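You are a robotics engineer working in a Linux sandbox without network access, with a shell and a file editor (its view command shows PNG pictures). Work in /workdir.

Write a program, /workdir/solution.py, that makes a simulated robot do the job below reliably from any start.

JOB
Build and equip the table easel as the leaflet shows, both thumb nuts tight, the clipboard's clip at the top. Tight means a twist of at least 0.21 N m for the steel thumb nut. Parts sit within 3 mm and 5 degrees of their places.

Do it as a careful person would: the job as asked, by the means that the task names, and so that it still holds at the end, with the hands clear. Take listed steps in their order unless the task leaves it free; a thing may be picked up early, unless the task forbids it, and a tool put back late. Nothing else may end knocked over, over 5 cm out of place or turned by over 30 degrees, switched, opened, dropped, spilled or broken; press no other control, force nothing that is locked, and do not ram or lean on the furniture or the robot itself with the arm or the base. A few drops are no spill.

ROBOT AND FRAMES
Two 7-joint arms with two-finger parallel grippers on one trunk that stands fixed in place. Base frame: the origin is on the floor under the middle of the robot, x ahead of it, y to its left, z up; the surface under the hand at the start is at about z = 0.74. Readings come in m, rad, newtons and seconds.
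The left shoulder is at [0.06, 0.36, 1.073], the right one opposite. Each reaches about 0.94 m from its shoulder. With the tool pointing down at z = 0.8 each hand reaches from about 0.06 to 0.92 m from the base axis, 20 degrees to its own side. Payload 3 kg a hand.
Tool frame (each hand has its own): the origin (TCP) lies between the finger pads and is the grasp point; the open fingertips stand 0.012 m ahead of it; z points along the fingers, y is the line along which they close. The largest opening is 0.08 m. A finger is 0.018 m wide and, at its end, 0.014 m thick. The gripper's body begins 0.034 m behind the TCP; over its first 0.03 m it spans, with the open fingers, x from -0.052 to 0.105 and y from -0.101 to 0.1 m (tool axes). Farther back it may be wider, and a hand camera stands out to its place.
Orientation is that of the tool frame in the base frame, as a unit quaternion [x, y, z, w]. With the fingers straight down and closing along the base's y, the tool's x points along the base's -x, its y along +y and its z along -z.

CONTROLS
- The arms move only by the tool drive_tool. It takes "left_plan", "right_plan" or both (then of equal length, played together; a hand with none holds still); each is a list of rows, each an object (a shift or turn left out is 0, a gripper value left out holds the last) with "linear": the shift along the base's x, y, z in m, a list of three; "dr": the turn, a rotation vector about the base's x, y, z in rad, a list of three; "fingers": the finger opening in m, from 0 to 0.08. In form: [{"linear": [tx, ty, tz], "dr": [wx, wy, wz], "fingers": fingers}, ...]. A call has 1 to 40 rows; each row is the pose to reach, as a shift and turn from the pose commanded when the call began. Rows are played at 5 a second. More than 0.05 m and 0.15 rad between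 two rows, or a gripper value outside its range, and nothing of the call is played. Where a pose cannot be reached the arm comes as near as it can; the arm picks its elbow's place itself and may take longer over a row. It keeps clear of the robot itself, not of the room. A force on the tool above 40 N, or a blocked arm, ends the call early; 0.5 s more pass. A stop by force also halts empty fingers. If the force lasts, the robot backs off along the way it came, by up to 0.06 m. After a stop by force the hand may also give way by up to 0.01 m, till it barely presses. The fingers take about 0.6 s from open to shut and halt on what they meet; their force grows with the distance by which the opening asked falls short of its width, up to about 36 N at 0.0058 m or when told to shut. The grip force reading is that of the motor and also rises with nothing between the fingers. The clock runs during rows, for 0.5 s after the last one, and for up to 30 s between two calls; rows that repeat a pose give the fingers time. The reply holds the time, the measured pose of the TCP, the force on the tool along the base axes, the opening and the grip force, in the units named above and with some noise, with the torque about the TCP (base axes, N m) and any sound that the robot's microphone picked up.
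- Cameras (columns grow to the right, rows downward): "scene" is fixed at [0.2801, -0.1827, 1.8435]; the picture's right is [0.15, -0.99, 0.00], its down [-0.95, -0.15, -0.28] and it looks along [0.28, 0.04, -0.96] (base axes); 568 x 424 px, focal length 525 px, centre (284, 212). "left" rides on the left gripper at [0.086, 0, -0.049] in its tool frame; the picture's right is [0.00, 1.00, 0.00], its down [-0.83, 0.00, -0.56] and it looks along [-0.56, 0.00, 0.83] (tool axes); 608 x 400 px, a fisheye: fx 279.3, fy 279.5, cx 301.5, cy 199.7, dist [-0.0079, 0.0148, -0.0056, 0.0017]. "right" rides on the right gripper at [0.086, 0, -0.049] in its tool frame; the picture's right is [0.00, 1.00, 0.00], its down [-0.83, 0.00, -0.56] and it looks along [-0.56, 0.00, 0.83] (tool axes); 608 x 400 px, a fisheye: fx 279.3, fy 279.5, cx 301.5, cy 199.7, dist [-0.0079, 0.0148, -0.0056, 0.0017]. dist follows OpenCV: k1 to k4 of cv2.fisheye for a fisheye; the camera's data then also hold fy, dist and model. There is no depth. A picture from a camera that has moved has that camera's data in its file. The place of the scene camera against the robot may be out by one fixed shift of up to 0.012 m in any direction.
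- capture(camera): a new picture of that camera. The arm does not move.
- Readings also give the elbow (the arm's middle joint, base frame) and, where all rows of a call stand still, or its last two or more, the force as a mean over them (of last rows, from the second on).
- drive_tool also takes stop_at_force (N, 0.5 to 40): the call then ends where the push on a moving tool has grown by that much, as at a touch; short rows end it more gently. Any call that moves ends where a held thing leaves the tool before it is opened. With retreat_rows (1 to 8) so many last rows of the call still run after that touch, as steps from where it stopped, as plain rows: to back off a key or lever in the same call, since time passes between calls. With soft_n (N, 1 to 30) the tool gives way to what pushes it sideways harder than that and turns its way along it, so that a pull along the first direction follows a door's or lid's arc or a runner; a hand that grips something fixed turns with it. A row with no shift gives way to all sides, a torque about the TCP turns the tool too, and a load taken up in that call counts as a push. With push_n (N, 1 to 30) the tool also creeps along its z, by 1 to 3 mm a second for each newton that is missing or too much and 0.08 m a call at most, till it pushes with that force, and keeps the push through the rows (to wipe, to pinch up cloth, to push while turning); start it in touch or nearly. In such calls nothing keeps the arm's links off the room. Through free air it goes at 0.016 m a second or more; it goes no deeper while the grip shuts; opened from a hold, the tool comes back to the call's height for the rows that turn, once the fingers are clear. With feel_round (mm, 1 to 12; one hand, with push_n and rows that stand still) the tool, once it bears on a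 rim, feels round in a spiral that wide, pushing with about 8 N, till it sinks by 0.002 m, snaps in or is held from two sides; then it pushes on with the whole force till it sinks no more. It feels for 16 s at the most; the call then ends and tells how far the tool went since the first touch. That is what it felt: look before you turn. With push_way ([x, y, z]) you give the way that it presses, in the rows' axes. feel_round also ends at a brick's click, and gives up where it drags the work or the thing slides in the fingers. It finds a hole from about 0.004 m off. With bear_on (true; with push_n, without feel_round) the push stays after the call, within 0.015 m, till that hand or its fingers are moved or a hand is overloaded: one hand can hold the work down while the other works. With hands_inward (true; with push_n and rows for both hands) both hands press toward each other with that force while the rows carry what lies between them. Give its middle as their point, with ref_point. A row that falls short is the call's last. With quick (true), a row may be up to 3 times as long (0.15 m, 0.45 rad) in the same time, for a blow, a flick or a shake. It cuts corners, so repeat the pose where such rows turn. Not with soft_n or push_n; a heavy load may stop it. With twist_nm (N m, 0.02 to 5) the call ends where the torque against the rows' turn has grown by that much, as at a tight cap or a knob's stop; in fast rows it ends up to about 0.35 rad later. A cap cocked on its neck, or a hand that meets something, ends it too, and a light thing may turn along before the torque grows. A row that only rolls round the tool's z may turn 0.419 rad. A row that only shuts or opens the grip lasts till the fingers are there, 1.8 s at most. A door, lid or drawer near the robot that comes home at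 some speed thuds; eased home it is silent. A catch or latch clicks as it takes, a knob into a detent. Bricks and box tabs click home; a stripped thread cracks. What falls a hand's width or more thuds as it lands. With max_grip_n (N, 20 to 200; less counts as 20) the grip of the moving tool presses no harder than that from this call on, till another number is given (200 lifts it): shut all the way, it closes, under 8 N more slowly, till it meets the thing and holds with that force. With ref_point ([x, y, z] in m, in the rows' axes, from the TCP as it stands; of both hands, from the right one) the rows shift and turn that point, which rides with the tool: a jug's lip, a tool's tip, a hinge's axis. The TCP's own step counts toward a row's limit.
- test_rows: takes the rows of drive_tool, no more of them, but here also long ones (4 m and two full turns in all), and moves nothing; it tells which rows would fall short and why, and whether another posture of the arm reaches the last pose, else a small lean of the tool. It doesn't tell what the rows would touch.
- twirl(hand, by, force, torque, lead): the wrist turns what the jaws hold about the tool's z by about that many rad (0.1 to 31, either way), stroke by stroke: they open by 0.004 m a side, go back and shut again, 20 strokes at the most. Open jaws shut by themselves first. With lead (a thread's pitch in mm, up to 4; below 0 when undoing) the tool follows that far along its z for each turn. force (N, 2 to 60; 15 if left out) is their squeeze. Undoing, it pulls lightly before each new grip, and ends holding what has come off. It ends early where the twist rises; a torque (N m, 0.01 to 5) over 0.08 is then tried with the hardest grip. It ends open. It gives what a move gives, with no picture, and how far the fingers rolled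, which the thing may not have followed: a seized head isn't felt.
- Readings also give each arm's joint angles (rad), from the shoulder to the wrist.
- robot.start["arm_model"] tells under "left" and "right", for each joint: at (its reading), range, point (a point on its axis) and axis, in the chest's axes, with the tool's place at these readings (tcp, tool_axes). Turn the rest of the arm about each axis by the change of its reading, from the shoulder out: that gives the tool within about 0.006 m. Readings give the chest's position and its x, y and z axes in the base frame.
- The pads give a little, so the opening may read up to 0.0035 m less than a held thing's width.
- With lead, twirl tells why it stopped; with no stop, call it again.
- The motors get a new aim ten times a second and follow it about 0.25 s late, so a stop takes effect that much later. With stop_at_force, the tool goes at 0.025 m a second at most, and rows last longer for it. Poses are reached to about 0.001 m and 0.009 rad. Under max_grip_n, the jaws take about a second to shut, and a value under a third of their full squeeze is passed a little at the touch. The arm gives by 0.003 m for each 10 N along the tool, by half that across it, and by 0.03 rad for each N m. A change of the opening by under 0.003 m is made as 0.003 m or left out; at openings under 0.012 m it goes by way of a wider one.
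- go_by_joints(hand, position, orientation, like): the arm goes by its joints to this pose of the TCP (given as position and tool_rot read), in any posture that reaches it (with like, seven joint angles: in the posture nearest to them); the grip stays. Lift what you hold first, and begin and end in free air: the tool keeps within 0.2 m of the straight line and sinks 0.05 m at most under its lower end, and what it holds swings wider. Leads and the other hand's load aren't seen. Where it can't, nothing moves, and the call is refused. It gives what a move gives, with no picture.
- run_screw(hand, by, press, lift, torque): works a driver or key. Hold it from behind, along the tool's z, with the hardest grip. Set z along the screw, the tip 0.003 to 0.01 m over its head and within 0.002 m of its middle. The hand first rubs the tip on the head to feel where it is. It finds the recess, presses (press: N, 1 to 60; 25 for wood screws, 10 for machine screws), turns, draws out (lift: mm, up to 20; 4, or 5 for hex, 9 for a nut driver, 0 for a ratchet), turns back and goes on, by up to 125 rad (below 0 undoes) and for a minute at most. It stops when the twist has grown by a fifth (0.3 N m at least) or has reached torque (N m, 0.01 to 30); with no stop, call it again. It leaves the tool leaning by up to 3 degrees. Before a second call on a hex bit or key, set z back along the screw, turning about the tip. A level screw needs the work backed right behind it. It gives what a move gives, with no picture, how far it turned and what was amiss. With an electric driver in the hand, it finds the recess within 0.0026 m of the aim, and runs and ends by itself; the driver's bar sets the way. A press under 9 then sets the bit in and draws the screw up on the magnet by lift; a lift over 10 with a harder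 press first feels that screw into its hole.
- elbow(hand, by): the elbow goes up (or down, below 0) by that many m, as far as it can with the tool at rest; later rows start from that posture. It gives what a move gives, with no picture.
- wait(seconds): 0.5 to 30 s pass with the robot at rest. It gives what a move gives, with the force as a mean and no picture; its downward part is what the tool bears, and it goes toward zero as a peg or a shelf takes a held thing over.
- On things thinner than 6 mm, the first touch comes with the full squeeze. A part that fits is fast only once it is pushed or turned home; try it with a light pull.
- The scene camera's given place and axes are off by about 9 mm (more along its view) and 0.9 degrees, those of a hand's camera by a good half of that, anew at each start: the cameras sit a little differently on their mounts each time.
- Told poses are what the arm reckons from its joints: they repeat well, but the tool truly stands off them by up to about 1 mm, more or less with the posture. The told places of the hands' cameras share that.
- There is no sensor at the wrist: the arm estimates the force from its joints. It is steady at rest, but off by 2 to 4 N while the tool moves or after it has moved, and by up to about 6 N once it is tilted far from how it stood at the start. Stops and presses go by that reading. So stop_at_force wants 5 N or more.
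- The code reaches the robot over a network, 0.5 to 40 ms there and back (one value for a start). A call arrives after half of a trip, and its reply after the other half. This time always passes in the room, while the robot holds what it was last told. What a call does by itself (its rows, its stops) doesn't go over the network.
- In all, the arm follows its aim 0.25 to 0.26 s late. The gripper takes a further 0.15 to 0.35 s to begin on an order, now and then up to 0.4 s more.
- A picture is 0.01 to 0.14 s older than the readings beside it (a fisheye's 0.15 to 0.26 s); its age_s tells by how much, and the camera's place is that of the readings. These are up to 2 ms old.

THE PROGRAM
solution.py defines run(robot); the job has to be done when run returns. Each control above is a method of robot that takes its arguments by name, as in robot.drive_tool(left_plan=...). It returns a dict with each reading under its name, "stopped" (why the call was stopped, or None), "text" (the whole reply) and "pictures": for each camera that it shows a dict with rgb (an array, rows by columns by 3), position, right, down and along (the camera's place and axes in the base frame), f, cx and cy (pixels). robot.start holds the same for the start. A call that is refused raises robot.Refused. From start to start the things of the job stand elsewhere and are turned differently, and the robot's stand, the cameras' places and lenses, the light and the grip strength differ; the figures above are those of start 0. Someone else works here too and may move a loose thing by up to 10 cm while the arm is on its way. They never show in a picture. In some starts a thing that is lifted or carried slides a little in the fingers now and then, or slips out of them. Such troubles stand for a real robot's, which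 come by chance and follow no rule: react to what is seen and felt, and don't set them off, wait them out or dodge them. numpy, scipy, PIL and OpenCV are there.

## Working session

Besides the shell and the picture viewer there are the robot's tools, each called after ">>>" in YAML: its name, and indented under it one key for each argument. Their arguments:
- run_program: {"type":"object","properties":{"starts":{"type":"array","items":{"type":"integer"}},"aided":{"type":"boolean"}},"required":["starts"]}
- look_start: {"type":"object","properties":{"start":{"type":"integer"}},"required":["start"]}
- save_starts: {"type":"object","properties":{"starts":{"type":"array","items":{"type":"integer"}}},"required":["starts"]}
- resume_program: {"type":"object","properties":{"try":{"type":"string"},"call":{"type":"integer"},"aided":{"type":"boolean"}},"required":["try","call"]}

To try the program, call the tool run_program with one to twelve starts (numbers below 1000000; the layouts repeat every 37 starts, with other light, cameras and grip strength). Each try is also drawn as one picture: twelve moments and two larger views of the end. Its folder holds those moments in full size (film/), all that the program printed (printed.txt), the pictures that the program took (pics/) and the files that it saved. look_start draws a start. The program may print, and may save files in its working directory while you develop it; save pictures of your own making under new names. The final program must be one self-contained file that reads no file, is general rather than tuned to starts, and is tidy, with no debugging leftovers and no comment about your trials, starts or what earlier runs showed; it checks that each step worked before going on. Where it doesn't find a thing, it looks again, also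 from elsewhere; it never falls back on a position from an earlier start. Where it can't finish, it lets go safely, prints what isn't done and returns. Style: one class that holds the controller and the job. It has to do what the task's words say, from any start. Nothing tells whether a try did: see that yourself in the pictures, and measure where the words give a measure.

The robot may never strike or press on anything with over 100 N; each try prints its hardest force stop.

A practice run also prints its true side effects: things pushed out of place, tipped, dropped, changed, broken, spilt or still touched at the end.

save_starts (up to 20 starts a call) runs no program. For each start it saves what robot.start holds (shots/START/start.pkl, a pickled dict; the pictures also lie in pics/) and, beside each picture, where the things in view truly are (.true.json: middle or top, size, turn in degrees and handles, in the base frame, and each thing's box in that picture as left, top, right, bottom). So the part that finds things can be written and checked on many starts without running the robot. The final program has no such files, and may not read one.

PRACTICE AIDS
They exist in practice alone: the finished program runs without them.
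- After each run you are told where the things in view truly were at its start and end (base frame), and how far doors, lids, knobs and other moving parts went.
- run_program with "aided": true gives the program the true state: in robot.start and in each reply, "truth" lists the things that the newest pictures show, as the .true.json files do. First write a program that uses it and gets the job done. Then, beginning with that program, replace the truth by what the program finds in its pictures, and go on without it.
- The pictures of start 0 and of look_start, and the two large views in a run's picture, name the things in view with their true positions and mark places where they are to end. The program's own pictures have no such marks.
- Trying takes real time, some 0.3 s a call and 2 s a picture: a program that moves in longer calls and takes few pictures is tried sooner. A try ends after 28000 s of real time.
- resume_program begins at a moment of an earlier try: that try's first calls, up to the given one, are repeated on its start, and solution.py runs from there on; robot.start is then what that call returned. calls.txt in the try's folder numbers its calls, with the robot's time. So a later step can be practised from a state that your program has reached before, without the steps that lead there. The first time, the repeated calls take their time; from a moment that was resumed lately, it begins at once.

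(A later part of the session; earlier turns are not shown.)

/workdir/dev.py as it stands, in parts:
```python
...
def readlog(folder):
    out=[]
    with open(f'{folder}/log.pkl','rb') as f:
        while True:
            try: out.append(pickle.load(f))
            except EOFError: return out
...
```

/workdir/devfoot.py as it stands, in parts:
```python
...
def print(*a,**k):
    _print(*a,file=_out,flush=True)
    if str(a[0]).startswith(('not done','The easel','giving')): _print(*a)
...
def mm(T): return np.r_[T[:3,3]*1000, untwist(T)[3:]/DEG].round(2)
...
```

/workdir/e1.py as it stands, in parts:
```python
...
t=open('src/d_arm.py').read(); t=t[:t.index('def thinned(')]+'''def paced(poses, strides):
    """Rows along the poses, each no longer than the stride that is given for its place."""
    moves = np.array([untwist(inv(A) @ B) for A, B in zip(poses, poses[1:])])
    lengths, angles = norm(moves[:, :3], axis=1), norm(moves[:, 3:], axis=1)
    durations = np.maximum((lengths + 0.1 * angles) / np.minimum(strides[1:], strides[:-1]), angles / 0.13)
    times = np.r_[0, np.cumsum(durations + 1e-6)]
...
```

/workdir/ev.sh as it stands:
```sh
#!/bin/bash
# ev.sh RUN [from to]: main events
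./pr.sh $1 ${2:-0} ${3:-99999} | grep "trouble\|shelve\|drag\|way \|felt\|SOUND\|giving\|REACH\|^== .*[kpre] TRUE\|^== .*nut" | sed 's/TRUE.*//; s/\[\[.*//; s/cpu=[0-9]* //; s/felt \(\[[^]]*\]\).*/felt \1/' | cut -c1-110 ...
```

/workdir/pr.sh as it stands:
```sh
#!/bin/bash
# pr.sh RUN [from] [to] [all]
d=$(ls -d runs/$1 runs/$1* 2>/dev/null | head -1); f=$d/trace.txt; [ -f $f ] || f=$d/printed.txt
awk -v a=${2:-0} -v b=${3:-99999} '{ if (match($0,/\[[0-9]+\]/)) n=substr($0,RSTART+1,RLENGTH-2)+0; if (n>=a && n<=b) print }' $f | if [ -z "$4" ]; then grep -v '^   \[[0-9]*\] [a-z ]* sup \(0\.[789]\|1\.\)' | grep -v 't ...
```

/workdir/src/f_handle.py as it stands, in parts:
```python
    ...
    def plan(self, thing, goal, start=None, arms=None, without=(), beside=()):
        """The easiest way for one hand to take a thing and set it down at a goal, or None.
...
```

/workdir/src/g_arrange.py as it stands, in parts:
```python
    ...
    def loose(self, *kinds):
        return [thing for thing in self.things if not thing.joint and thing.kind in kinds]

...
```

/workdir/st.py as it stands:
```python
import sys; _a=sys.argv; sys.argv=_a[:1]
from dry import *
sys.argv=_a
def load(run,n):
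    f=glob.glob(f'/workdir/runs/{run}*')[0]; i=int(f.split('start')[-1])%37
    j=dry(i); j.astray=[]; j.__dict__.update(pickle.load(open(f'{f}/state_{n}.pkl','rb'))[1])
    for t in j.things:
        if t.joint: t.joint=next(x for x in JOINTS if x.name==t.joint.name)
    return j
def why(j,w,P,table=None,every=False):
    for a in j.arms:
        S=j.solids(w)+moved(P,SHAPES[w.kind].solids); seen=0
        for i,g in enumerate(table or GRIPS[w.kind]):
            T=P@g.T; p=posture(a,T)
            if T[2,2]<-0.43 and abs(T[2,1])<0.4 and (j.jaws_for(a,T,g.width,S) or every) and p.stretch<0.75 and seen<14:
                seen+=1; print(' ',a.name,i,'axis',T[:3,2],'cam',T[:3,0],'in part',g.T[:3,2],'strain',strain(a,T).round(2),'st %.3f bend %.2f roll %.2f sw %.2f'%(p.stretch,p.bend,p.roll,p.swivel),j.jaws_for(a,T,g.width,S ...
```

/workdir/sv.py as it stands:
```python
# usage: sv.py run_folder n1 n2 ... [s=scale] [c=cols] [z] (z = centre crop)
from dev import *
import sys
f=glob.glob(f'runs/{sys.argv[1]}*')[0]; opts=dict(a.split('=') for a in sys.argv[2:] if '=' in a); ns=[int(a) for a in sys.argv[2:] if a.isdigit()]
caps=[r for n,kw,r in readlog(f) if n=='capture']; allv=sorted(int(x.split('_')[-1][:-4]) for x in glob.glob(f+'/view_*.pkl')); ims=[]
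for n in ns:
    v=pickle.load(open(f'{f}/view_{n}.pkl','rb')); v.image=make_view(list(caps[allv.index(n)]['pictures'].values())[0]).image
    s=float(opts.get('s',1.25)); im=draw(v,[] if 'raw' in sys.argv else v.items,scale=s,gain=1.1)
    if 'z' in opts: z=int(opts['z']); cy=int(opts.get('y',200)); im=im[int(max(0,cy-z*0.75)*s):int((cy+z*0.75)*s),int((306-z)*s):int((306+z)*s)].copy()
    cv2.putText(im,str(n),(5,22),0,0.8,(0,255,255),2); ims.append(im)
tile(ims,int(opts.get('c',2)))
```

```bash
cd /workdir; cat src/d_grips.py src/b_parts.py
```

```text
# ---------------------------------------------------------------- grips and seats

def grips(width, spots, headings, leans=range(-36, 37, 6), force=36, cost=0.0, back=0.0):
    """Tool poses in a part's frame.

    A spot is (x, y, height of the fingertips) in mm; the first is the best.  The TCP stays back from it by so many mm.
    """
    rows = []
    for rank, (x, y, z) in enumerate(spots):
        for heading, lean in grid(headings, leans):
            height = z + (TIP - back) * np.cos(lean * DEG) + 9 * abs(np.sin(lean * DEG))
            rows.append(Record(T=place(x, y, height, heading) @ turn(y=lean * DEG) @ DOWN @ shift(z=-back * MM), force=force,
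                               width=width * MM, cost=cost + 0.25 * np.sqrt(rank) + (lean / 24) ** 2))
    return rows


def skew_grips(width, height, depths, leans, force=36):
    """Grips for a round part that lies on its side: the fingertips reach so deep past a point on its axis."""
    return [Record(T=place(0, 0, height, heading) @ turn(y=side * lean * DEG) @ DOWN @ shift(z=(depth - TIP) * MM),
                   force=force, width=width * MM, cost=2 + lean / 45 + (7 - depth) / 4)
            for depth, lean, side, heading in grid(depths, leans, (-1, 1), (0, 180))]


def reframed(T, table):
    """Grips that are given in another frame."""
    return [Record(**{**vars(grip), "T": T @ grip.T}) for grip in table]


def strip_grips(width, thickness, ends):
    """Grips across a strip near its middle or near its ends, and grips for when it has rolled onto its side."""
    ends = [side * y for y in ends for side in (-1, 1)]
    on_side = grips(thickness, [(0, y, 0) for y in (-50, 50, *ends)], (-90, 90), range(-30, 31, 10), cost=1)
    return (grips(width, [(0, y, z) for z in (-2, 1) for y in (0, -20, 20, -40, 40)], (-90, 90))
            + grips(width, [(0, y, 1) for y in ends], (-90, 90), range(-30, 31, 10), cost=3)
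            + [grip for roll in (-90, 90) for grip in reframed(place(z=thickness / 2) @ turn(y=roll * DEG), on_side)])


def overturned(kind):
    return about(middle_of(kind), turn(y=np.pi))


ALL_ROUND = np.arange(0, 360, 15)
CHEEK_SPOTS = [(10, 0, 42), (10, 0, 50)]
TAIL_GRIPS = grips(15.7, [(x, 0, z) for z in (-4.5, -2) for x in (0, 10)], (0, 180), range(-30, 31, 10), cost=1)
GRIPS = {"cheek": grips(12, CHEEK_SPOTS, [180]) + grips(12, CHEEK_SPOTS, [0], cost=0.8)
         + [grip for roll in (-90, 90) for grip in reframed(place(100, 0, 7.85) @ turn(x=roll * DEG), TAIL_GRIPS)],
         "bar": strip_grips(24, 12, [68]),
         "slat": strip_grips(28, 10, (80, 106)),
         "ledge": strip_grips(32, 10, (80, 106)),
         "washer": grips(22, [(0, 0, 1.3)], ALL_ROUND, range(-24, 25, 12))
         + [grip for height in (2.5, 8, -3) for grip in skew_grips(22, height, [5], (45, 65, 90))],
         "nut": grips(26.6, [(0, 0, 6.5), (0, 0, 2)], ALL_ROUND, range(-36, 37, 12))
         + skew_grips(26.6, 11.5, (7, 3), (45, 54, 70, 90, 105))
         + reframed(overturned("nut"), grips(26.6, [(0, 0, 0.8)], ALL_ROUND, (-50, 0, 50), back=5)),
         "peg": grips(13.6, [(0, 0, 12), (0, 0, 16)], ALL_ROUND, range(-36, 37, 12))
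         + skew_grips(13.6, 17, [-0.7], [45]) + skew_grips(13.6, 18.3, [0.7], [54]) + skew_grips(13.6, 18, [3], [66.5])
         + skew_grips(13.6, 16, (5.3, 3), (75, 83, 90, 97, 105)),
         "clipboard": grips(9.5, [(58.2, 0, 10)], (-90, 90)) + grips(29, [(58.2, 0, 10)], (0, 180), range(-42, 43, 6), cost=0.5),
         "tape": grips(54, [(0, 0, 3), (0, 0, 8)], ALL_ROUND, range(-24, 25, 12), force=25) + skew_grips(54, 9.5, [9], (45, 65, 90), 25),
         **{kind: grips(50, [(0, 0, 24), (0, 0, 30)], ALL_ROUND, range(-24, 25, 8), force=20)
            + skew_grips(50, 30, (10, 7), (45, 60, 90), force=25) for kind in CUPS}}
# How far a part may sink between the pads and still be held.
SAG = {"cheek": 0.014}
# Tilts at which a part may be let go, each with the tilt at which it then comes to rest.
SETTLING = {"nut": ((0, 0), (24, 0), (90, 90), (108, 90)), "peg": ((0, 0), (90, 90)),
            "washer": ((0, 0), (25, 0), (60, 0)), "tape": ((0, 0), (25, 0), (55, 0)),
            **{kind: ((0, 0), (24, 0), (90, 90)) for kind in CUPS}}
# Poses to drag a part: the shut fingers press on its top; the ledge is pinched by its lip, however the hand leans.
PRESSES = grips(0, [(0, 0, 0), *ring_points(4.5, 0, 8) / MM], ALL_ROUND, range(-24, 25, 12))
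DRAGS = {"clipboard": grips(0, [(x, 0, 4.8) for x in (-10, -25)], (0, 180), range(-48, 49, 6)),
         **{kind: grips(0, [(0, y, z) for y in (0, 20, -20, 42, -42)], (0, 180, -12, 168, 12, 192), range(-48, 49, 6))
            for kind, z in (("bar", 12), ("slat", 10))},
         "ledge": [Record(T=place(-13, y, 26) @ turn(y=-lean * DEG) @ turn(z=heading * DEG) @ DOWN, width=30 * MM,
                          cost=(lean / 12) ** 2 + abs(y) / 100)
                   for y, lean, heading in grid(steps(110, 22), np.arange(0, 37, 3), (-90, 90))]}
# Grips by which the plate is slid: on the wall between its recesses, or on a cheek.
HANDLES = {"plate": grips(24, [(-40, -164, -10)], (-90, 90), range(-30, 31, 10)),
           "cheek": grips(12, [(-55, 0, 18), (10, 0, 42)], (0, 180), range(-30, 31, 10))}


def drags_for(thing):
    """The holds with which a thing can be dragged as it lies."""
    upright = thing.T[2, 2] > 0.5
    if thing.kind in ("washer", "nut") or thing.kind in ("peg", "cheek") and not upright:
        top = max(apply(thing.T, s.corners)[:, 2].max() for s in SHAPES[thing.kind].solids)
        return reframed(inv(thing.T) @ shift(*apply(thing.T, middle_of(thing.kind))[:2], top), PRESSES)
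    return DRAGS.get(thing.kind, []) if upright else []


def alike(kind):
    """The turns that leave a part as it was."""
    angles = ALL_ROUND if kind in ROUND else (0, 180) if kind in ("bar", "slat") else (0,)
    return [place(yaw=a) for a in angles]


def make_joint(name, kind, seat, entry, hosts=()):
    """A part's place in the plate's frame, how far it sinks in there (mm), and the joints that carry it."""
    return Record(name=name, kind=kind, seat=seat, entry=entry * MM, hosts=hosts)


CHEEKS = ("left cheek", "right cheek")
SIDES = (("left", 1), ("right", -1))
JOINTS = [*(make_joint(f"{name} cheek", "cheek", place(0, 70 * side), 11) for name, side in SIDES),
          make_joint("clamp bar", "bar", place(STUD_X, 0, 16), STUD_TOP - 16),
          *(make_joint(f"{name} washer", "washer", place(STUD_X, STUD_Y * side, 28), STUD_TOP - 28) for name, side in SIDES),
          *(make_joint(f"{name} nut", "nut", place(STUD_X, STUD_Y * side, 39), STUD_TOP - 39) for name, side in SIDES),
          make_joint("middle slat", "slat", on_slope(DOWELS[1]), 7.5, CHEEKS),
          make_joint("top slat", "slat", on_slope(DOWELS[2]), 7.5, CHEEKS),
          make_joint("ledge", "ledge", on_slope(DOWELS[0]), 7.5, CHEEKS),
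          *(make_joint(f"{name} peg", "peg", on_slope(DOWELS[2]) @ place(0, 107 * side, 1), 9, ("top slat",)) for name, side in SIDES),
          make_joint("clipboard", "clipboard", on_slope(DOWELS[0]) @ place(62.5, 0, 10), 18, ("ledge",)),
          make_joint("tape", "tape", place(80, -164), 20),
          make_joint("yellow cup", "yellow cup", place(-2, -164, -12), 12),
          make_joint("blue cup", "blue cup", place(-78, -164, -12), 12)]
NUT_SEAT, NUT_GRIP, PITCH = 33 * MM, 19.5 * MM, 1.0 * MM
NUT_JOINTS = [joint for joint in JOINTS if joint.kind == "nut"]
# ---------------------------------------------------------------- the kit
# The plate's frame lies on its top in the middle of the easel, x to the rear.  The parts' own
# frames lie in the middle of their undersides.  Figures in this section are millimetres.

SLOPE = 20 * DEG
MAT, TABLE = -16.0, -25.0
STUD_X, STUD_Y, STUD_TOP = 103.0, 35.0, 44.5
DOWELS = (-84.1, -23.9, 38.1)


def place(x=0.0, y=0.0, z=0.0, yaw=0.0):
    return shift(x * MM, y * MM, z * MM) @ turn(z=yaw * DEG)


def on_slope(x):
    """The frame on a cheek's sloping edge."""
    return place(x, 0, 26.6 + (x + 98) * np.tan(SLOPE)) @ turn(y=-SLOPE)


def plate_shape():
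    edges = [box_edges((-112, 124.6), (-198, 122), (MAT, 0), 6), circle(15.3, 20, 24, (80, -164))]
    edges += [rectangle((-70.6, 70.6), (y - 6.6, y + 6.6), 0, dark=1) for y in (-70, 70)]
    edges += [circle(26, 0, 36, (x, -164), dark=1) for x in (-78, -2)]
    solids = [box((-112, 124.6), (-198, 122), (MAT, 0)), cylinder(15.3, (0, 20), (80, -164))]
    solids += [cylinder(3, (0, STUD_TOP), (STUD_X, y)) for y in (-STUD_Y, STUD_Y)]
    rods = [(place(STUD_X, y), 2.9, 0, STUD_TOP - 3) for y in (-STUD_Y, STUD_Y)]
    return shape(solids, edges, rods + [(place(80, -164), 15.3, 0, 18)])


def cheek_shape():
    ridge = [(x, on_slope(x)[2, 3] / MM) for x in (-99, 58.5)]
    profile = [(-70, 0), (-99, 0), *ridge, (58.5, 15.7), (120.5, 15.7), (120.5, 0), (70, 0)]
    edges = [line((a[0], y, a[1]), (b[0], y, b[1])) for a, b in zip(profile, profile[1:]) for y in (-6, 6)]
    edges += [line((x, -6, z), (x, 6, z), 3) for x, z in profile[1:-1]]
    solids = [hull([(x * MM, y * MM, z * MM) for x, z in [(-99, 0), *ridge, (58.5, 0)] for y in (-6, 6)]),
              box((58.5, 120.5), (-6, 6), (0, 15.7)), box((-70, 70), (-6, 6), (-11, 0))]
    for x in DOWELS:
        solids += moved(on_slope(x), [cylinder(3, (0, 7.5))])
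        edges.append(moved_edges(on_slope(x), circle(2.8, 7.5, 12)))
    return shape(solids, edges, [(on_slope(x), 3, -0.5, 6.5) for x in DOWELS])


def strip_shape(width, length, height, holes):
    limits = (-width / 2, width / 2), (-length / 2, length / 2), (0, height)
    bores = [circle(radius, height, 12, (0, side * y), dark=1) for y, radius in holes for side in (-1, 1)]
    return shape([box(*limits)], [box_edges(*limits, 6)] + bores)


def ledge_shape():
    profile = [(-7.5, 10), (16, 10), (16, 0), (-16, 0), (-16, 28), (-7.5, 28)]
    edges = [line((x, -120, z), (x, 120, z), 6) for x, z in profile]
    edges += [outline([(x, y, z) for x, z in profile]) for y in (-120, 120)]
    edges += [circle(3.6, 10, 12, (0, y), dark=1) for y in (-70, 70)]
    return shape([box((-16, 16), (-120, 120), (0, 10)), box((-16, -7.5), (-120, 120), (10, 28))], edges)


def clipboard_shape():
    board = (-70, 70), (-95, 95), (0, 4.8)
    clip = (48.9, 68.2), (-24, 24), (4.8, 7.8)
    handle = (53.5, 63), (-14.5, 14.5), (7.8, 23.6)
    edges = [rectangle((-65.4, 63.5), (-90.5, 90.5), 4.8, 6, dark=-1), rectangle(*clip[:2], 7.8, 3)]
    edges += [line((70, -95, 4.8), (70, 95, 4.8), 6), line((53.5, -14.5, 23.6), (53.5, 14.5, 23.6), 3)]
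    for side in (-1, 1):
        edges += [line((-70, 95 * side, 4.8), (70, 95 * side, 4.8), 6), line((53.5, 14.5 * side, 23.6), (63, 14.5 * side, 23.6), 3)]
    return shape([box(*board), box(*clip), box(*handle)], edges)


def ring_shape(radius, bore, height, dark=0):
    return shape([cylinder(radius, (0, height))],
                 [circle(radius, height, 28), circle(radius, 0, 28), circle(bore, height, 16, dark=dark)],
                 [(np.eye(4), radius, 0, height)])


def nut_shape():
    return shape([cylinder(13.8, (5.3, 16)), cylinder(8, (0, 5.3))],
                 [circle(13.7, 16, 28), circle(13.7, 5.3, 28), circle(3.1, 16, 12, dark=1), circle(8, 0, 16), circle(3.1, 0, 8, dark=1)],
                 [(np.eye(4), 13.7, 5.3, 16), (np.eye(4), 8, 0, 5.3)])


def peg_shape():
    head = hull(np.vstack([ring_points(6.8, 9, 16), ring_points(6.8, 24.2, 16), ring_points(4, 28, 16)]))
    return shape([head, cylinder(3, (0, 9))], [circle(4, 28, 12), circle(6.8, 24.2, 12), circle(6.8, 9, 16)],
                 [(np.eye(4), 6.8, 9, 24.2), (np.eye(4), 3, 0, 9)])


def cup_shape():
    body = hull(np.vstack([ring_points(22, 0, 16), ring_points(25, 4, 16), ring_points(25, 46, 16)]))
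    return shape([body], [circle(25, 46, 40), circle(22, 46, 40)], [(np.eye(4), 25, 5, 46)])


def stand_shape():
    """The mat with its rails, holders and peg block, in the frame that the plate has at first."""
    boxes = [((-210, 130), (-487, 412), (TABLE, MAT)), ((-190, -160), (-212, -122), (MAT, -2))]
    boxes += [((-100, 125), (y - 5, y + 5), (MAT, -6)) for y in (232, 322)]
    boxes += [((x - 16, x + 16), (-430, -262), (MAT, 0)) for x in (-155, -85)]
    boxes += [((-20, 110), (-447, -267), (MAT, -6))]
    bores = [circle(3.7, -2, 12, (-175, y), dark=1) for y in (-142, -192)]
    return shape([box(*b) for b in boxes], [box_edges(*b, 8) for b in boxes] + bores)


PLATE, STAND = plate_shape(), stand_shape()
TABLE_TOP = box((-255, 600), (-700, 900), (TABLE - 40, TABLE))
LEAFLET = joined((place(z=TABLE + 6) @ turn(y=30 * DEG),
                  shape([box((0, 30), (-210, 210), (-6, 297))], [outline([(0, -210, 0), (0, 210, 0), (0, 210, 297), (0, -210, 297)], 8)])))
SHAPES = {"cheek": cheek_shape(), "bar": strip_shape(24, 170, 12, [(35, 3.8)]), "washer": ring_shape(11, 3.35, 5, 1),
          "nut": nut_shape(), "slat": strip_shape(28, 240, 10, [(70, 3.6), (107, 3.4)]), "ledge": ledge_shape(),
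          "peg": peg_shape(), "clipboard": clipboard_shape(), "tape": ring_shape(27, 16, 19),
          "yellow cup": cup_shape(), "blue cup": cup_shape(), "leaflet": LEAFLET}
RACKED = [("cheek", place(-85, -346, 0, -90)), ("cheek", place(-155, -346, 0, -90)), ("bar", place(-80, 277, -6)),
          ("slat", place(-20, 277, -6)), ("slat", place(41, 277, -6)), ("ledge", place(105, 277, -6)),
          ("clipboard", place(45, -357, -6))]
RESTS = [("clipboard", place(10, -357, -6)), ("clipboard", place(-120, -355)),
         ("peg", place(-148, -425)), ("peg", place(-78, -425))]
SKINS = {kind: skin_of(model.solids) for kind, model in SHAPES.items()}


def distance(kind, T, solids, limit=0.012):
    """The least distance between a part at a pose and the solids, up to a limit."""
    corners = apply(inv(T), np.vstack([s.corners for s in solids]))
    return min(clearance(apply(T, SKINS[kind]), solids, limit), clearance(corners, SHAPES[kind].solids, limit))
```

```bash
cd /workdir; cp -r src src_bak11; for n in 11 19; do ./ev.sh 036_start$n | sed 's/.*\(clipboard ;.*\)/\1/' | cut -c1-1500; ./pr.sh 036_start$n | grep "INJECT\|found yellow" | tail -4; ls runs/036_start$n | grep state | tr '\n' ' '; echo; done
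```

```text
 [50] shelve peg right [-127.33 -224.33 -16. 0. 0. 0. ] [ 0. 0. 25.9 -9.42 9.42 89.64]; [81] t=189 left cheek ; [98] t=227 right cheek ; [98] way 17 [-80. -20. 0. 0. 0. 32.5]; [98] shelve peg right [-199.33 -236.33 -16. 0. 0. 0. ] [ 0. 0. 25.9 12.56 -7.25 119.49];trouble: the peg slipped out of the fingers; [116] shelve peg right [-199.34 -366.33 -9.33 69.27 69.29 -69.27] [ 8.53 -0. 21.71 98.69 -0. 150.53]; [138] shelve peg up right [-148. -425. 0. 0. 0. 0.] [ 8.53 0. 21.71 0. 66.5 0. ]; [153] way 17 [-80. -20. 0. 0. 0. 32.5]; [153] shelve nut right [-71.3 -12.28 -0.11 -0.1 -0.07 0.01] [ 0. 0. 18.8 0. 0. 150. ]; [168] shelve nut left [-192.39 -97.39 -16. 0. 0. 0. ] [ 0. 0. 18.8 -0. -0. -150. ]; [184] drag washer left [-0. -0.02 0. ] [-0.02 0. 17.32 -0.02 -0.08 -0. ];trouble: the bar slipped out of the fingers; [238] drag bar left [ 0. -0.02 0. ] [ 0. 0. 24.3 0. 0. 0. ]; [246] shelve slat left [-82. 283. -6. 0. 0. 0.] [ 0. 40. 13.3 0. 0. -90. ];trouble: the slat isn't where it was; [255] shelve bar left [-72. 259. -6. 0. 0. 0.] [ 0. -68. 14.68 -7.85 -7.85 -89.75]; [286] t=600 clamp bar ; [303] t=638 left washer ; [319] t=674 right washer ; [335] t=704 left nut ; [349] t=734 right nut ; [349] way 17 [0. 0. 0. 0. 0. 0.]; [386] way 2 [0. 0. 0. 0. 0. 0.];trouble: the slat slipped out of the fingers; [473] t=957 ledge ; [576] t=1149 tape ;trouble: the yellow cup slipped out of the fingers;trouble: the yellow cup is out of reach wherever the plate stands;giving up: a step failed too
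 [228] INJECT drop bar share 0.25 at [-23.77 229.93 18.35 -0.1 0.06 8.11]
 [434] INJECT drop slat share 0.84 at [ 61.26 50.82 107.15 -0.24 -16.03 1.72]
 [584] INJECT drop yellow cup share 0.37 at [-106.6 129. 74.29 0.15 0.52 18.34]
 [596] found yellow cup [-93.24 183.69 9.85 76.01 64.7 -75.99] 0.94 112 TRUE d=[ 0.4 0.2 -0.1] tilt 90 vs 90
state_110.pkl state_116.pkl state_130.pkl state_138.pkl state_153.pkl state_219.pkl state_220.pkl state_232.pkl state_238.pkl state_246.pkl state_249.pkl state_255.pkl state_270.pkl state_286.pkl state_303.pkl state_319.pkl state_335.pkl state_349.pkl state_386.pkl state_409.pkl state_426.pkl state_438.pkl state_444.pkl state_458.pkl state_473.pkl state_50.pkl state_507.pkl state_539.pkl state_559.pkl state_576.pkl state_588.pkl state_596.pkl state_597.pkl state_598.pkl state_599.pkl state_600.pkl state_601.pkl state_602.pkl state_603.pkl state_604.pkl state_605.pkl state_606.pkl state_81.pkl state_98.pkl 
== [67] t=161 left cheek ; [81] felt [-0.79 1.6 -2.08 -0.56 -0.12 0.52]; [85] t=216 right cheek ; [85] way 18 [-85. -20. 0. 0. 0. 32.5]; [85] drag washer left [-0.01 0. 0. ] [-1.69 4.14 17.33 0.06 0.11 0. ]; [94] shelve washer right [-75.31 -14.29 0. 0.03 -0.27 -0.16] [ 0. 0. 13.6 0. 0. 75. ];trouble: the washer slipped out of the fingers; [113] way 18 [-85. -20. 0. 0. 0. 32.5]; [113] shelve nut right [-36.55 12.28 0.19 0.03 -0.27 -0.16] [ 0. 0. 20.4 -7.85 10.23 74.71]; [127] shelve nut right [ -96.89 -107.55 -0.14 0.03 -0.27 -0.16] [ 0. 0. 18.8 0. 0. 120. ]; [191] t=418 clamp bar ; [207] t=450 left washer ; [221] t=480 right washer ; [235] t=512 left nut ; [251] t=555 right nut ; [251] way 18 [0. 0. 0. 0. 0. 0.];trouble: the slat slipped out of the fingers; [339] drag ledge left [-0.05 -0. 0. ] [-13. 88. 26. 11.77 -11.77 -89.44];trouble: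 the ledge isn't where it was;trouble: the ledge slipped out of the fingers; [391] t=833 ledge ; [478] shelve clipboard right [-120. -355. 0. 0. 0. -0.] [ 58.2 0. 23.9 0. -12. 0. ]; [527] t=1059 tape ;trouble: the yellow cup slipped out of the fingers; [625] shelve yellow cup right [-121.03 -435.08 8.52 69.36 69.23 -69.36] [ 2.3 -0. 30. 127.28 -0. 127.28];trouble: the right hand didn't arrive: stopped in row 17 (right hand): the arm was blocked;trouble: the right hand didn't arrive: stopped in row 2 (right hand): the arm was blocked;trouble: the right hand didn't arrive: stopped in row 2 (right hand): the arm was blocked (hand on something o;
 [363] INJECT drop ledge share 0.58 at [-161.29 207.64 51.07 -0.19 -10.65 0.66]
 [536] INJECT drop yellow cup share 0.82 at [ -49.59 -129.37 79.56 0.15 -0.05 -25.51]
 [625] found yellow cup [ -68.54 -215.02 24.53 -48.82 78.3 50.13] 0.98 117 TRUE d=[-0.2 -0.3 -0.7] tilt 92 vs 88
 [646] found yellow cup [-119.4 -435.44 9.1 69.01 69.23 -69.23] 0.94 110 TRUE d=[ 0.4 1.5 -0.7] tilt 90 vs 90
state_107.pkl state_113.pkl state_173.pkl state_174.pkl state_191.pkl state_207.pkl state_221.pkl state_235.pkl state_251.pkl state_286.pkl state_299.pkl state_305.pkl state_322.pkl state_339.pkl state_349.pkl state_355.pkl state_367.pkl state_373.pkl state_391.pkl state_423.pkl state_47.pkl state_478.pkl state_512.pkl state_527.pkl state_540.pkl state_625.pkl state_640.pkl state_646.pkl state_648.pkl state_650.pkl state_652.pkl state_654.pkl state_656.pkl state_658.pkl state_660.pkl state_662.pkl state_664.pkl state_666.pkl state_67.pkl state_85.pkl 
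```

```bash
cd /workdir; cat src/d_arm.py t4.py; cat dry.py | head -70
```

```text
# ---------------------------------------------------------------- arms and hands

DOWN = pose(rotation=np.diag([-1.0, 1.0, -1.0]))
OPEN = 0.08
TIP = 12.3
CAMERA = (0.086, 0, -0.049)


def box_skin(xs, ys, zs, pitch):
    """Points on the faces of a box given in millimetres."""
    points = grid(*(np.linspace(a, b, int(np.ceil((b - a) / pitch)) + 1) for a, b in (xs, ys, zs)))
    return points[np.any((points == points.min(0)) | (points == points.max(0)), 1)] * MM


def fingertip_shape():
    """The outlines of the black pads of the open hand."""
    lines = [((8.7, 49.4, -4), (8.7, 49.25, 9), (0, -1, 0)), ((8.7, 42.5, 9.9), (8.7, 48.5, 9.9), (0, 0, -1)),
             ((7, 48.2, -5.5), (-7, 48.2, -5.5), (0, -1, 0)), ((-8.7, 40.5, -5.2), (-8.7, 47.5, -5.4), (0, 0, 1)),
             ((-8.7, 39.9, -5), (-8.7, 39.9, 0.5), (0, 1, 0))]
    edges = np.vstack([line(a, b, 1.2, dark) for a, b, dark in lines])
    return shape([], [edges, edges * [*np.tile([1, -1, 1], 3), -1]])


FINGERTIPS = fingertip_shape()
PALM = hull(np.vstack([grid((-20, 20), (-101, 101), [-34]), grid((-28, 28), (-103, 103), (-48, -100))]) * MM)
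# A hand's body, wrist and camera with the room that the other hand leaves round them.
HAND_ROOM = [box((-46, 46), (-118, 118), (-115, -22)), box((-64, 117), (-29, 29), (-90, -26)), cylinder(70, (-300, -90))]
BODY_SKIN = np.vstack([box_skin((-20, 20), (-101, 101), (-48, -34), 7), box_skin((-31, 31), (-103, 103), (-100, -48), 9),
                       box_skin((-52, -28), (-17, 17), (-75, -40), 8), box_skin((30, 105), (-20, 20), (-78, -34), 8),
                       *(ring_points(52, z, 24) for z in range(-200, -99, 14))])
FINGER_SKIN = np.vstack([box_skin((-9, 9), (0, 14), (-6, 9), 3.6), box_skin((-10, 10), (8, 20), (-15, -8), 5),
                         box_skin((-10.5, 10.5), (12, 26.5), (-34, -17), 5.5)])
TIP_SKIN = grid(np.linspace(-8.7, 8.7, 5), np.linspace(0, 13, 5), [TIP]) * MM
BALL = unit(grid(*[steps(2, 1)] * 3)[np.abs(grid(*[steps(2, 1)] * 3)).max(1) == 2])


def both_fingers(points, opening):
    points = points + (0, opening / 2, 0)
    return np.vstack([points, points * (1, -1, 1)])


def finger_solids(opening):
    tip = grid((-9, 9), (0, 14), (-6.5, TIP))
    shank = np.vstack([grid((-9, 9), (6, 14), [-5]), grid((-10.5, 10.5), (12, 26.5), (-24, -35))])
    return [hull(half) for corners in (tip, shank) for half in np.split(both_fingers(corners * MM, opening), 2)]


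def posture(arm, T):
    """How an arm with its elbow up stands for a tool pose, or for an array of them."""
    def across(v, axis):
        return unit(v - axis * np.sum(v * axis, -1, keepdims=True))

    upper, lower = 0.3266, 0.3928
    axis = T[..., :3, 2]
    flange = T[..., :3, 3] - 0.207 * axis - arm.shoulder
    outward = across(flange * (1, 1, 0), axis)
    for _ in range(5):
        wrist = flange - 0.088 * outward
        stretch = norm(wrist, axis=-1, keepdims=True)
        dip = 0.212 + np.arccos(np.clip((stretch ** 2 + lower ** 2 - upper ** 2) / (2 * stretch * lower), -1, 1))
        forearm = unit(wrist) * np.cos(dip) - across(UP, unit(wrist)) * np.sin(dip)
        outward = unit(outward + 2 * across(forearm, axis))
    roll = arm.side * np.arctan2(np.sum(np.cross(outward, T[..., :3, 0]) * axis, -1), -np.sum(outward * T[..., :3, 0], -1))
    swivel = np.sum(unit(np.cross(UP, wrist)) * np.cross(outward, axis), -1)
    return Record(wrist=wrist + arm.shoulder, forearm=forearm, stretch=stretch[..., 0], roll=wrap(roll + 0.785),
                  bend=np.arccos(np.sum(forearm * axis, -1)), swivel=np.arccos(np.clip(swivel, -1, 1)))


def strain(arm, T):
    """How near a tool pose takes the arm to its limits: nil well inside them, infinite beyond."""
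    p = posture(arm, T)
    shares = np.array([(p.stretch - 0.66) / 0.05, (0.55 - p.bend) / 0.3, (np.abs(p.roll) - 2.0) / 0.6,
                       (p.swivel - 0.9) / 0.7, (0.36 - p.stretch) / 0.08, (-arm.side * T[..., 1, 3] - 0.15) / 0.18])
    return np.where(shares.max(0) > 1, np.inf, np.sum(np.maximum(shares, 0) ** 2, 0))


def arm_skin(arm, T):
    """Points on the hand's body, the wrist and the forearm's end."""
    p = posture(arm, T)
    return np.vstack([apply(T, BODY_SKIN)] + [p.wrist - back * p.forearm + 0.075 * BALL for back in (0, 0.07, 0.14)])


def leeway(arm, T, opening, solids, limit=11 * MM):
    """What the hand has to spare from the solids, beyond the least that it needs; below zero it would touch."""
    if clearance(apply(T, both_fingers(TIP_SKIN, opening)), solids, MM) < 0.2 * MM:
        return -1.0
    fingers = clearance(apply(T, both_fingers(FINGER_SKIN, opening)), solids, limit + 1.2 * MM) - 1.2 * MM
    return fingers if fingers < 0 else min(fingers, clearance(arm_skin(arm, T), solids, limit + 3 * MM) - 3 * MM)


def tool_pose(position, axis, heading):
    """The tool pointing along an axis; with the heading nil its camera is on the robot's side."""
    return pose(position) @ align(-UP, axis) @ turn(z=heading) @ DOWN


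def heading_of(arm, T):
    """A pose's heading, counted so that the wrist turns between any two headings without meeting its stop."""
    heading = yaw_of(align(T[:3, 2], -UP) @ T @ DOWN)
    return heading + 2 * np.pi * np.round((radial(arm, T[:3, 3]) + arm.side * (posture(arm, T).roll - 0.785) - heading) / (2 * np.pi))


def radial(arm, point):
    return np.arctan2(point[1] - arm.shoulder[1], point[0] - arm.shoulder[0])


def blend(arm, A, B, share, turn_share):
    """The pose a share of the way from A to B, turned by another share; a cup in the hand tilts no more than it must."""
    a, b = heading_of(arm, A), heading_of(arm, B)
    mean = A + turn_share * (B - A)
    T = tool_pose((A + share * (B - A))[:3, 3], unit(mean[:3, 2]), a + turn_share * (b - a))
    if arm.load and arm.load.kind in CUPS:
        T = about(T[:3, 3], align((T @ arm.load.in_hand)[:3, 2], unit((mean @ arm.load.in_hand)[:3, 2]))) @ T
    return T


def between(arm, A, B, stride, swing=0.13):
    """Poses that lead from A to B, the latter included."""
    angle = abs(heading_of(arm, B) - heading_of(arm, A)) + angle_between(A[:3, 2], B[:3, 2])
    count = np.ceil(max(norm(B[:3, 3] - A[:3, 3]) / stride, angle / swing, 1))
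    return [blend(arm, A, B, t, t) for t in np.arange(1, count + 1) / count]


def paced(poses, strides):
    """Rows along the poses, each no longer than the stride that is given for its place."""
    moves = np.array([untwist(inv(A) @ B) for A, B in zip(poses, poses[1:])])
    lengths, angles = norm(moves[:, :3], axis=1), norm(moves[:, 3:], axis=1)
    durations = np.maximum((lengths + 0.1 * angles) / np.minimum(strides[1:], strides[:-1]), angles / 0.13)
    times = np.r_[0, np.cumsum(durations + 1e-6)]
    places = np.interp(np.linspace(0, times[-1], int(times[-1]) + 2)[1:-1], times, np.arange(len(poses)))
    return [poses[int(p)] @ twist(moves[int(p)] * (p % 1)) for p in places] + poses[-1:]
# t4.py RUN state steps [lying]
from st import *
import dry
j=load(sys.argv[1],int(sys.argv[2]))
for a in j.arms: a.aimed=a.tool
if 'lying' in sys.argv:
    t=j.lost.pop(); j.things.append(t); j.lay(t,pickle.load(open('v/lying.pkl','rb')))
for k in range(int(sys.argv[3])):
    t0=time.process_time(); jt=j.next_joint()
    try: j.advance(jt)
    except RuntimeError as e: print('trouble',e)
    print(jt.name,round(time.process_time()-t0,1),j.log); j.log.clear()
import sys,traceback
from fake import *
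VERB='-v' in sys.argv
class Dry(EaselJob):
    def drive(s,arm,poses,fingers=None,**o):
        arm.joints=np.zeros(7)
        arm.parked=False
        for A,B in zip([arm.tool]+poses,poses):
            if norm((A-B)[:3,3])>0.0501 or norm(untwist(A@inv(B))[3:])>0.1501: s.log.append(f'BIGROW {sys._getframe(1).f_code.co_name} {mm(inv(A)@B)}')
        st=max(posture(arm,T).stretch for T in poses)
        if st>0.714: s.log.append(f'REACH {st:.3f} {sys._getframe(2).f_code.co_name}')
        s.t+=len(poses)*0.2+0.6; arm.aimed=arm.tool=poses[-1]
        if fingers is not None: arm.opening=fingers or s.expect
        if arm.load: arm.load.T=arm.tool@arm.load.in_hand
    def grasp(s,plan): s.expect=plan.grip.width; s.log.append(f'{plan.thing.kind[:4]}:{plan.arm.name[0]}') if VERB else 0; r=super().grasp(plan); s.expect=0; return r
    def check_place(s,thing,arm): s.lay(thing,thing.T)
    def look(s,arm): return Record(T=arm.tool@arm.mount,tool=arm.tool)
    def measure_easel(s,*a): s.set_plate(s.plate)
    def persist(s,a,b,c=2): super().persist(a,b,c+2)
    def measure_load(s,*a,**k): pass
    def measure_thing(s,*a,**k): return True
    def ease_in(s,joint,arm,seat): s.go(arm,s.aim(arm,seat)); return True
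    def find_missing(s):
        for t in s.lost: s.things.append(t); s.lay(t,s.rest)
        s.lost=[]
    def inspect(s): s.checked=True
    def trace(s,tag,*a):
        if tag in('shelve',): s.log.append(f'shelve {a[0]} {a[1][0]} {a[2][:3].round().astype(int)}'+(f' tilt {a[2][3:].round()}' if norm(a[2][3:5])>5 else '')); s.rest=a[4]
        if tag=='handover': s.log.append(f'handover {a}')
        if tag=='drag': s.log.append(f'drag {a[0]} {a[1][0]} {(a[2][:2]*1000).round()}')
        if tag=='handle': s.log.append(f'by {a[0][0]} {a[1][:3].round().astype(int)} {a[2]}')
        if tag=='DONE' and s.mounted(a[0]): pickle.dump({k:v for k,v in s.__dict__.items() if k!='robot'},open(f'/workdir/v/dry_{s.i}.pkl','wb'))
        if tag=='way': s.log.append(f'PLATE {a[1][[0,1,5]]}')
        if tag=='stroke' and (a[1]<16 or VERB): s.log.append(f'stroke {a[0][0]} {a[1]}')
        if tag=='DONE' and VERB: print(f'  {a[0]} t={s.t:.0f} cpu={time.process_time()-s.c0:.0f}',s.log); s.log.clear()
def dry(i,resume=False):
    j=fake(i); j.__class__=Dry; j.log=[]; j.t=0; j.ready=True; j.expect=0; j.robot.Refused=KeyError; j.i=i
    if resume:
        j.__dict__.update(pickle.load(open(f'/workdir/v/dry_{i}.pkl','rb')))
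        for t in j.things:
            if t.joint: t.joint=next(x for x in JOINTS if x.name==t.joint.name)
    j.c0=time.process_time(); return j
for i in map(int,[a for a in sys.argv[1:] if a.isdigit()]):
    j=dry(i,'-r' in sys.argv)
    print(i,mm(j.plate)[:2],flush=True)
    try: j.run()
    except Exception: traceback.print_exc()
    print(f'   t={j.t:.0f} cpu={time.process_time()-j.c0:.0f}','; '.join(j.log),flush=True)
```

```bash
cd /workdir; cat > q5.py <<'E'
from st import *
j=load('036_start11',596)
for a in j.arms: a.aimed=a.tool
c=j.loose('yellow cup')[0]; print(mm(inv(j.stand)@c.T), c.T[:3,2], c.T[:3,3], 'stand',mm(j.stand))
print('grippable',j.plan(c,c.T) is not None)
why(j,c,c.T,every=True)
E
python q5.py 2>&1 | tail -32; ./pr.sh 036_start19 620 670 | cut -c1-200 | head -30; python sv.py 036_start11 594 s=1
```

```text
[-93.2 183.7   9.9  62.5 -73.4  62.5] [-0.16 -0.99 -0.  ] [0.63 0.21 0.77] stand [725.3  23.2 764.1   0.    0.   -0. ]
grippable False
  left 337 axis [ 0.11  0.7  -0.71] cam [0.11 0.7  0.71] in part [-0.71  0.   -0.71] strain 0.0 st 0.577 bend 1.11 roll 0.14 sw 0.84 None lee -8.7
  left 338 axis [ 0.11  0.7  -0.71] cam [-0.11 -0.7  -0.71] in part [-0.71  0.   -0.71] strain inf st 0.577 bend 1.11 roll -3.00 sw 0.84 None lee -16.8
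  left 341 axis [ 0.08  0.49 -0.87] cam [0.14 0.85 0.5 ] in part [-0.87  0.   -0.5 ] strain 0.0 st 0.553 bend 0.86 roll 0.01 sw 0.69 None lee -7.7
  left 342 axis [ 0.08  0.49 -0.87] cam [-0.14 -0.85 -0.5 ] in part [-0.87  0.   -0.5 ] strain inf st 0.553 bend 0.86 roll -3.13 sw 0.69 None lee -10.9
  left 345 axis [ 0.  0. -1.] cam [0.16 0.99 0.  ] in part [-1.  0. -0.] strain 0.03 st 0.516 bend 0.50 roll -0.63 sw 0.00 None lee -7.5
  left 346 axis [ 0.  0. -1.] cam [-0.16 -0.99 -0.  ] in part [-1.  0. -0.] strain 0.74 st 0.516 bend 0.50 roll 2.51 sw 0.00 None lee -7.5
  left 349 axis [ 0.11  0.7  -0.71] cam [0.11 0.7  0.71] in part [-0.71  0.   -0.71] strain 0.0 st 0.577 bend 1.11 roll 0.14 sw 0.84 None lee -8.6
  left 350 axis [ 0.11  0.7  -0.71] cam [-0.11 -0.7  -0.71] in part [-0.71  0.   -0.71] strain inf st 0.577 bend 1.11 roll -3.01 sw 0.84 None lee -14.6
  left 353 axis [ 0.08  0.49 -0.87] cam [0.14 0.85 0.5 ] in part [-0.87  0.   -0.5 ] strain 0.0 st 0.553 bend 0.86 roll 0.01 sw 0.69 None lee -7.9
  left 354 axis [ 0.08  0.49 -0.87] cam [-0.14 -0.85 -0.5 ] in part [-0.87  0.   -0.5 ] strain inf st 0.553 bend 0.86 roll -3.14 sw 0.69 None lee -9.8
  left 357 axis [ 0.  0. -1.] cam [0.16 0.99 0.  ] in part [-1.  0. -0.] strain 0.02 st 0.515 bend 0.50 roll -0.63 sw 0.00 None lee -5.7
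  left 358 axis [ 0.  0. -1.] cam [-0.16 -0.99 -0.  ] in part [-1.  0. -0.] strain 0.74 st 0.515 bend 0.50 roll 2.51 sw 0.00 None lee -7.2
  right 337 axis [ 0.11  0.7  -0.71] cam [0.11 0.7  0.71] in part [-0.71  0.   -0.71] strain 0.67 st 0.644 bend 0.46 roll 2.01 sw 1.43 None lee -8.7
  right 338 axis [ 0.11  0.7  -0.71] cam [-0.11 -0.7  -0.71] in part [-0.71  0.   -0.71] strain 0.67 st 0.644 bend 0.46 roll -1.13 sw 1.43 None lee -16.8
  right 341 axis [ 0.08  0.49 -0.87] cam [0.14 0.85 0.5 ] in part [-0.87  0.   -0.5 ] strain 1.09 st 0.645 bend 0.44 roll 2.58 sw 0.80 None lee -7.7
  right 342 axis [ 0.08  0.49 -0.87] cam [-0.14 -0.85 -0.5 ] in part [-0.87  0.   -0.5 ] strain 0.15 st 0.645 bend 0.44 roll -0.56 sw 0.80 None lee -10.9
  right 345 axis [ 0.  0. -1.] cam [0.16 0.99 0.  ] in part [-1.  0. -0.] strain inf st 0.699 bend 1.01 roll -3.01 sw 0.00 None lee -7.5
  right 346 axis [ 0.  0. -1.] cam [-0.16 -0.99 -0.  ] in part [-1.  0. -0.] strain 0.63 st 0.699 bend 1.01 roll 0.13 sw 0.00 None lee -7.5
  right 349 axis [ 0.11  0.7  -0.71] cam [0.11 0.7  0.71] in part [-0.71  0.   -0.71] strain 0.67 st 0.642 bend 0.46 roll 2.00 sw 1.43 None lee -8.6
  right 350 axis [ 0.11  0.7  -0.71] cam [-0.11 -0.7  -0.71] in part [-0.71  0.   -0.71] strain 0.67 st 0.642 bend 0.46 roll -1.14 sw 1.43 None lee -14.6
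  right 353 axis [ 0.08  0.49 -0.87] cam [0.14 0.85 0.5 ] in part [-0.87  0.   -0.5 ] strain 1.08 st 0.644 bend 0.44 roll 2.58 sw 0.80 None lee -7.9
  right 354 axis [ 0.08  0.49 -0.87] cam [-0.14 -0.85 -0.5 ] in part [-0.87  0.   -0.5 ] strain 0.15 st 0.644 bend 0.44 roll -0.56 sw 0.80 None lee -9.8
  right 357 axis [ 0.  0. -1.] cam [0.16 0.99 0.  ] in part [-1.  0. -0.] strain inf st 0.699 bend 1.02 roll -3.01 sw 0.00 None lee -5.7
  right 358 axis [ 0.  0. -1.] cam [-0.16 -0.99 -0.  ] in part [-1.  0. -0.] strain 0.62 st 0.699 bend 1.02 roll 0.13 sw 0.00 None lee -7.2
 [620] closer yellow cup sup 0.39 n 45 d [ 0. 0. 0. -0. 0. -0.]
 [625] found yellow cup [ -68.54 -215.02 24.53 -48.82 78.3 50.13] 0.98 117 TRUE d=[-0.2 -0.3 -0.7] tilt 92 vs 88
== [625] t=1285 cpu=288 found
 [625] shelve yellow cup right [-121.03 -435.08 8.52 69.36 69.23 -69.36] [ 2.3 -0. 30. 127.28 -0. 127.28]
 [639] recover
== [640] t=1334 cpu=311 recovered
 [646] found yellow cup [-119.4 -435.44 9.1 69.01 69.23 -69.23] 0.94 110 TRUE d=[ 0.4 1.5 -0.7] tilt 90 vs 90
== [646] t=1342 cpu=313 found
 [647] drive_tool stopped: stopped in row 17 (right hand): the arm was blocked
trouble: the right hand didn't arrive: stopped in row 17 (right hand): the arm was blocked
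 [647] recover
== [648] t=1349 cpu=314 recovered
 [649] drive_tool stopped: stopped in row 2 (right hand): the arm was blocked
trouble: the right hand didn't arrive: stopped in row 2 (right hand): the arm was blocked
 [649] recover
== [650] t=1351 cpu=314 recovered
 [651] drive_tool stopped: stopped in row 2 (right hand): the arm was blocked (hand on something outside)
trouble: the right hand didn't arrive: stopped in row 2 (right hand): the arm was blocked (hand on something outside)
 [651] recover
== [652] t=1354 cpu=315 recovered
 [653] drive_tool stopped: stopped in row 2 (right hand): the arm was blocked (hand on something outside)
trouble: the right hand didn't arrive: stopped in row 2 (right hand): the arm was blocked (hand on something outside)
 [653] recover
== [654] t=1356 cpu=315 recovered
 [655] drive_tool stopped: stopped in row 2 (right hand): the arm was blocked
trouble: the right hand didn't arrive: stopped in row 2 (right hand): the arm was blocked
 [655] recover
== [656] t=1359 cpu=316 recovered
 [657] drive_tool stopped: stopped in row 3 (right hand): the arm was blocked
trouble: the right hand didn't arrive: stopped in row 3 (right hand): the arm was blocked
```

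View /workdir/v/m1.png

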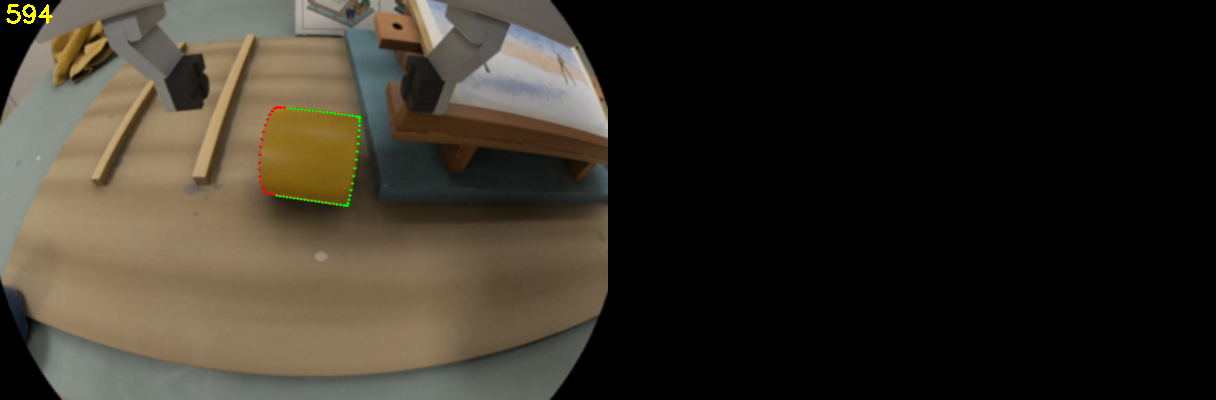

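```bash
cd /workdir; ls runs/036_start19/film | tr '\n' ' '; python - <<'E'
import pickle,numpy as np
from dev import readlog
L=readlog('runs/036_start19')
np.set_printoptions(precision=3,suppress=True,linewidth=200)
for n in (643,645,646,647,648,649):
    name,kw,r=L[n]
    print(n,name,[len(v) for v in kw.values() if isinstance(v,list)],r.get('right_position'),r.get('right_tool_rot'),r.get('right_joint angles'),r.get('right_elbow'),r.get('right_wrist_force'))
print(L[647][2]['text'][:700])
print([ (t['name'],t['centre'],t.get('size')) for t in L[0][2]['truth'] if not any(k in t['name'] for k in ('cheek','slat','nut','washer','peg','cup','bar','ledge'))])
E
```

```text
00_0s.png 01_44s.png 02_91s.png 03_123s.png 04_231s.png 05_328s.png 06_454s.png 07_638s.png 08_877s.png 09_1026s.png 10_1214s.png 11_1373s.png 643 drive_tool [4] [0.6524, -0.5615, 0.8513] [0.706, 0.708, -0.002, 0.001] [0.077, 0.579, -0.424, 1.916, 0.342, 0.717, 1.023] [0.2981, -0.3761, 1.2958] [-1.9, -1.2, -0.9]
645 drive_tool [16] [0.6345, -0.591, 0.8513] [0.001, 1.0, -0.001, 0.0] [-0.22, 0.522, -0.168, 1.953, 0.133, 0.677, -0.468] [0.2799, -0.423, 1.3061] [-0.8, -1.4, -0.6]
646 capture [] None None None None None
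647 drive_tool [22] [0.6565, -0.6309, 0.8607] [0.58, 0.629, 0.377, -0.355] [-0.641, 1.08, -0.047, 1.052, 0.82, 1.81, 0.66] [0.3118, -0.5529, 1.149] [-1.6, -0.1, -7.0]
648 drive_tool [3] [0.6565, -0.6308, 0.8602] [0.579, 0.63, 0.377, -0.355] [-0.641, 1.08, -0.047, 1.052, 0.82, 1.81, 0.658] [0.3118, -0.5529, 1.149] [-1.6, -0.1, -6.8]
649 drive_tool [8] [0.6569, -0.6309, 0.8606] [0.58, 0.629, 0.377, -0.356] [-0.641, 1.086, -0.045, 1.045, 0.82, 1.813, 0.663] [0.3121, -0.5528, 1.148] [-2.6, -0.9, -5.3]
time_s: 1348.0
left_position: [0.6206, 0.5298, 0.9802]
left_tool_rot: [0.002, 1.0, 0.002, -0.001]
left_wrist_force: [-0.9, -1.3, 0.9]
left_moment: [0.23, -0.16, -0.02]
left_gripper_width: 0.0798
left_finger_force: 0.0
left_joint angles: [-0.215, 0.213, -0.082, 2.039, 0.017, 0.892, -0.309]
left_elbow: [0.2021, 0.3978, 1.364]
right_position: [0.6565, -0.6309, 0.8607]
right_tool_rot: [0.58, 0.629, 0.377, -0.355]
right_wrist_force: [-1.6, -0.1, -7.0]
right_moment: [0.53, 0.19, 0.23]
right_gripper_width: 0.066
right_finger_force: 0.1
right_joint angles: [-0.641, 1.08, -0.047, 1.052, 0.82, 1.81, 0.66]
right_elbow: [0.3118, -0.5529, 1.149]
right joints allow a turn about the tool's z of: [1.396, -4
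[('green low-tack tape', [0.633, 0.052, 0.758], [0.054, 0.054, 0.019]), ('sketch clipboard', [0.82, -0.485, 0.771], [0.19, 0.14, 0.024])]
```

View /workdir/runs/036_start19/film/11_1373s.png

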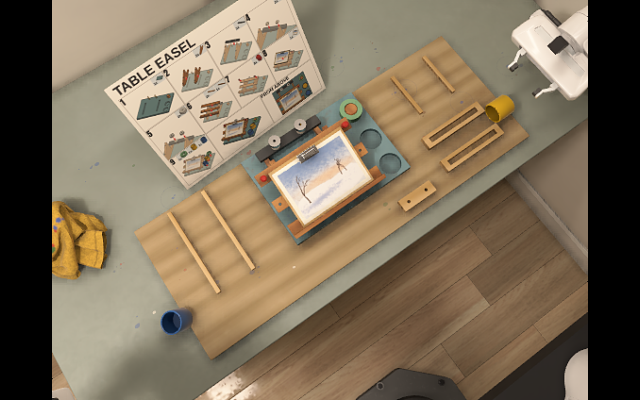

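```bash
cd /workdir; ls shots | tr '\n' ' '; python - <<'E'
import cv2,numpy as np,glob
ims=[]
for n in (0,3,7,11,19,27):
    f=glob.glob(f'shots/{n}/pics/*scene*.png') or glob.glob(f'shots/{n}/*scene*.png')
    im=cv2.imread(f[0]); im=cv2.resize(im,None,fx=0.8,fy=0.8,interpolation=cv2.INTER_AREA); cv2.putText(im,str(n),(5,20),0,0.7,(0,255,255),2); ims.append(im)
cv2.imwrite('v/m2.png',np.vstack([np.hstack(ims[:3]),np.hstack(ims[3:])]))
E
```

```text
0 1 10 11 12 13 14 15 16 17 18 19 2 20 21 22 23 24 25 26 27 28 29 3 30 31 32 33 34 35 36 4 5 6 7 8 9 
```

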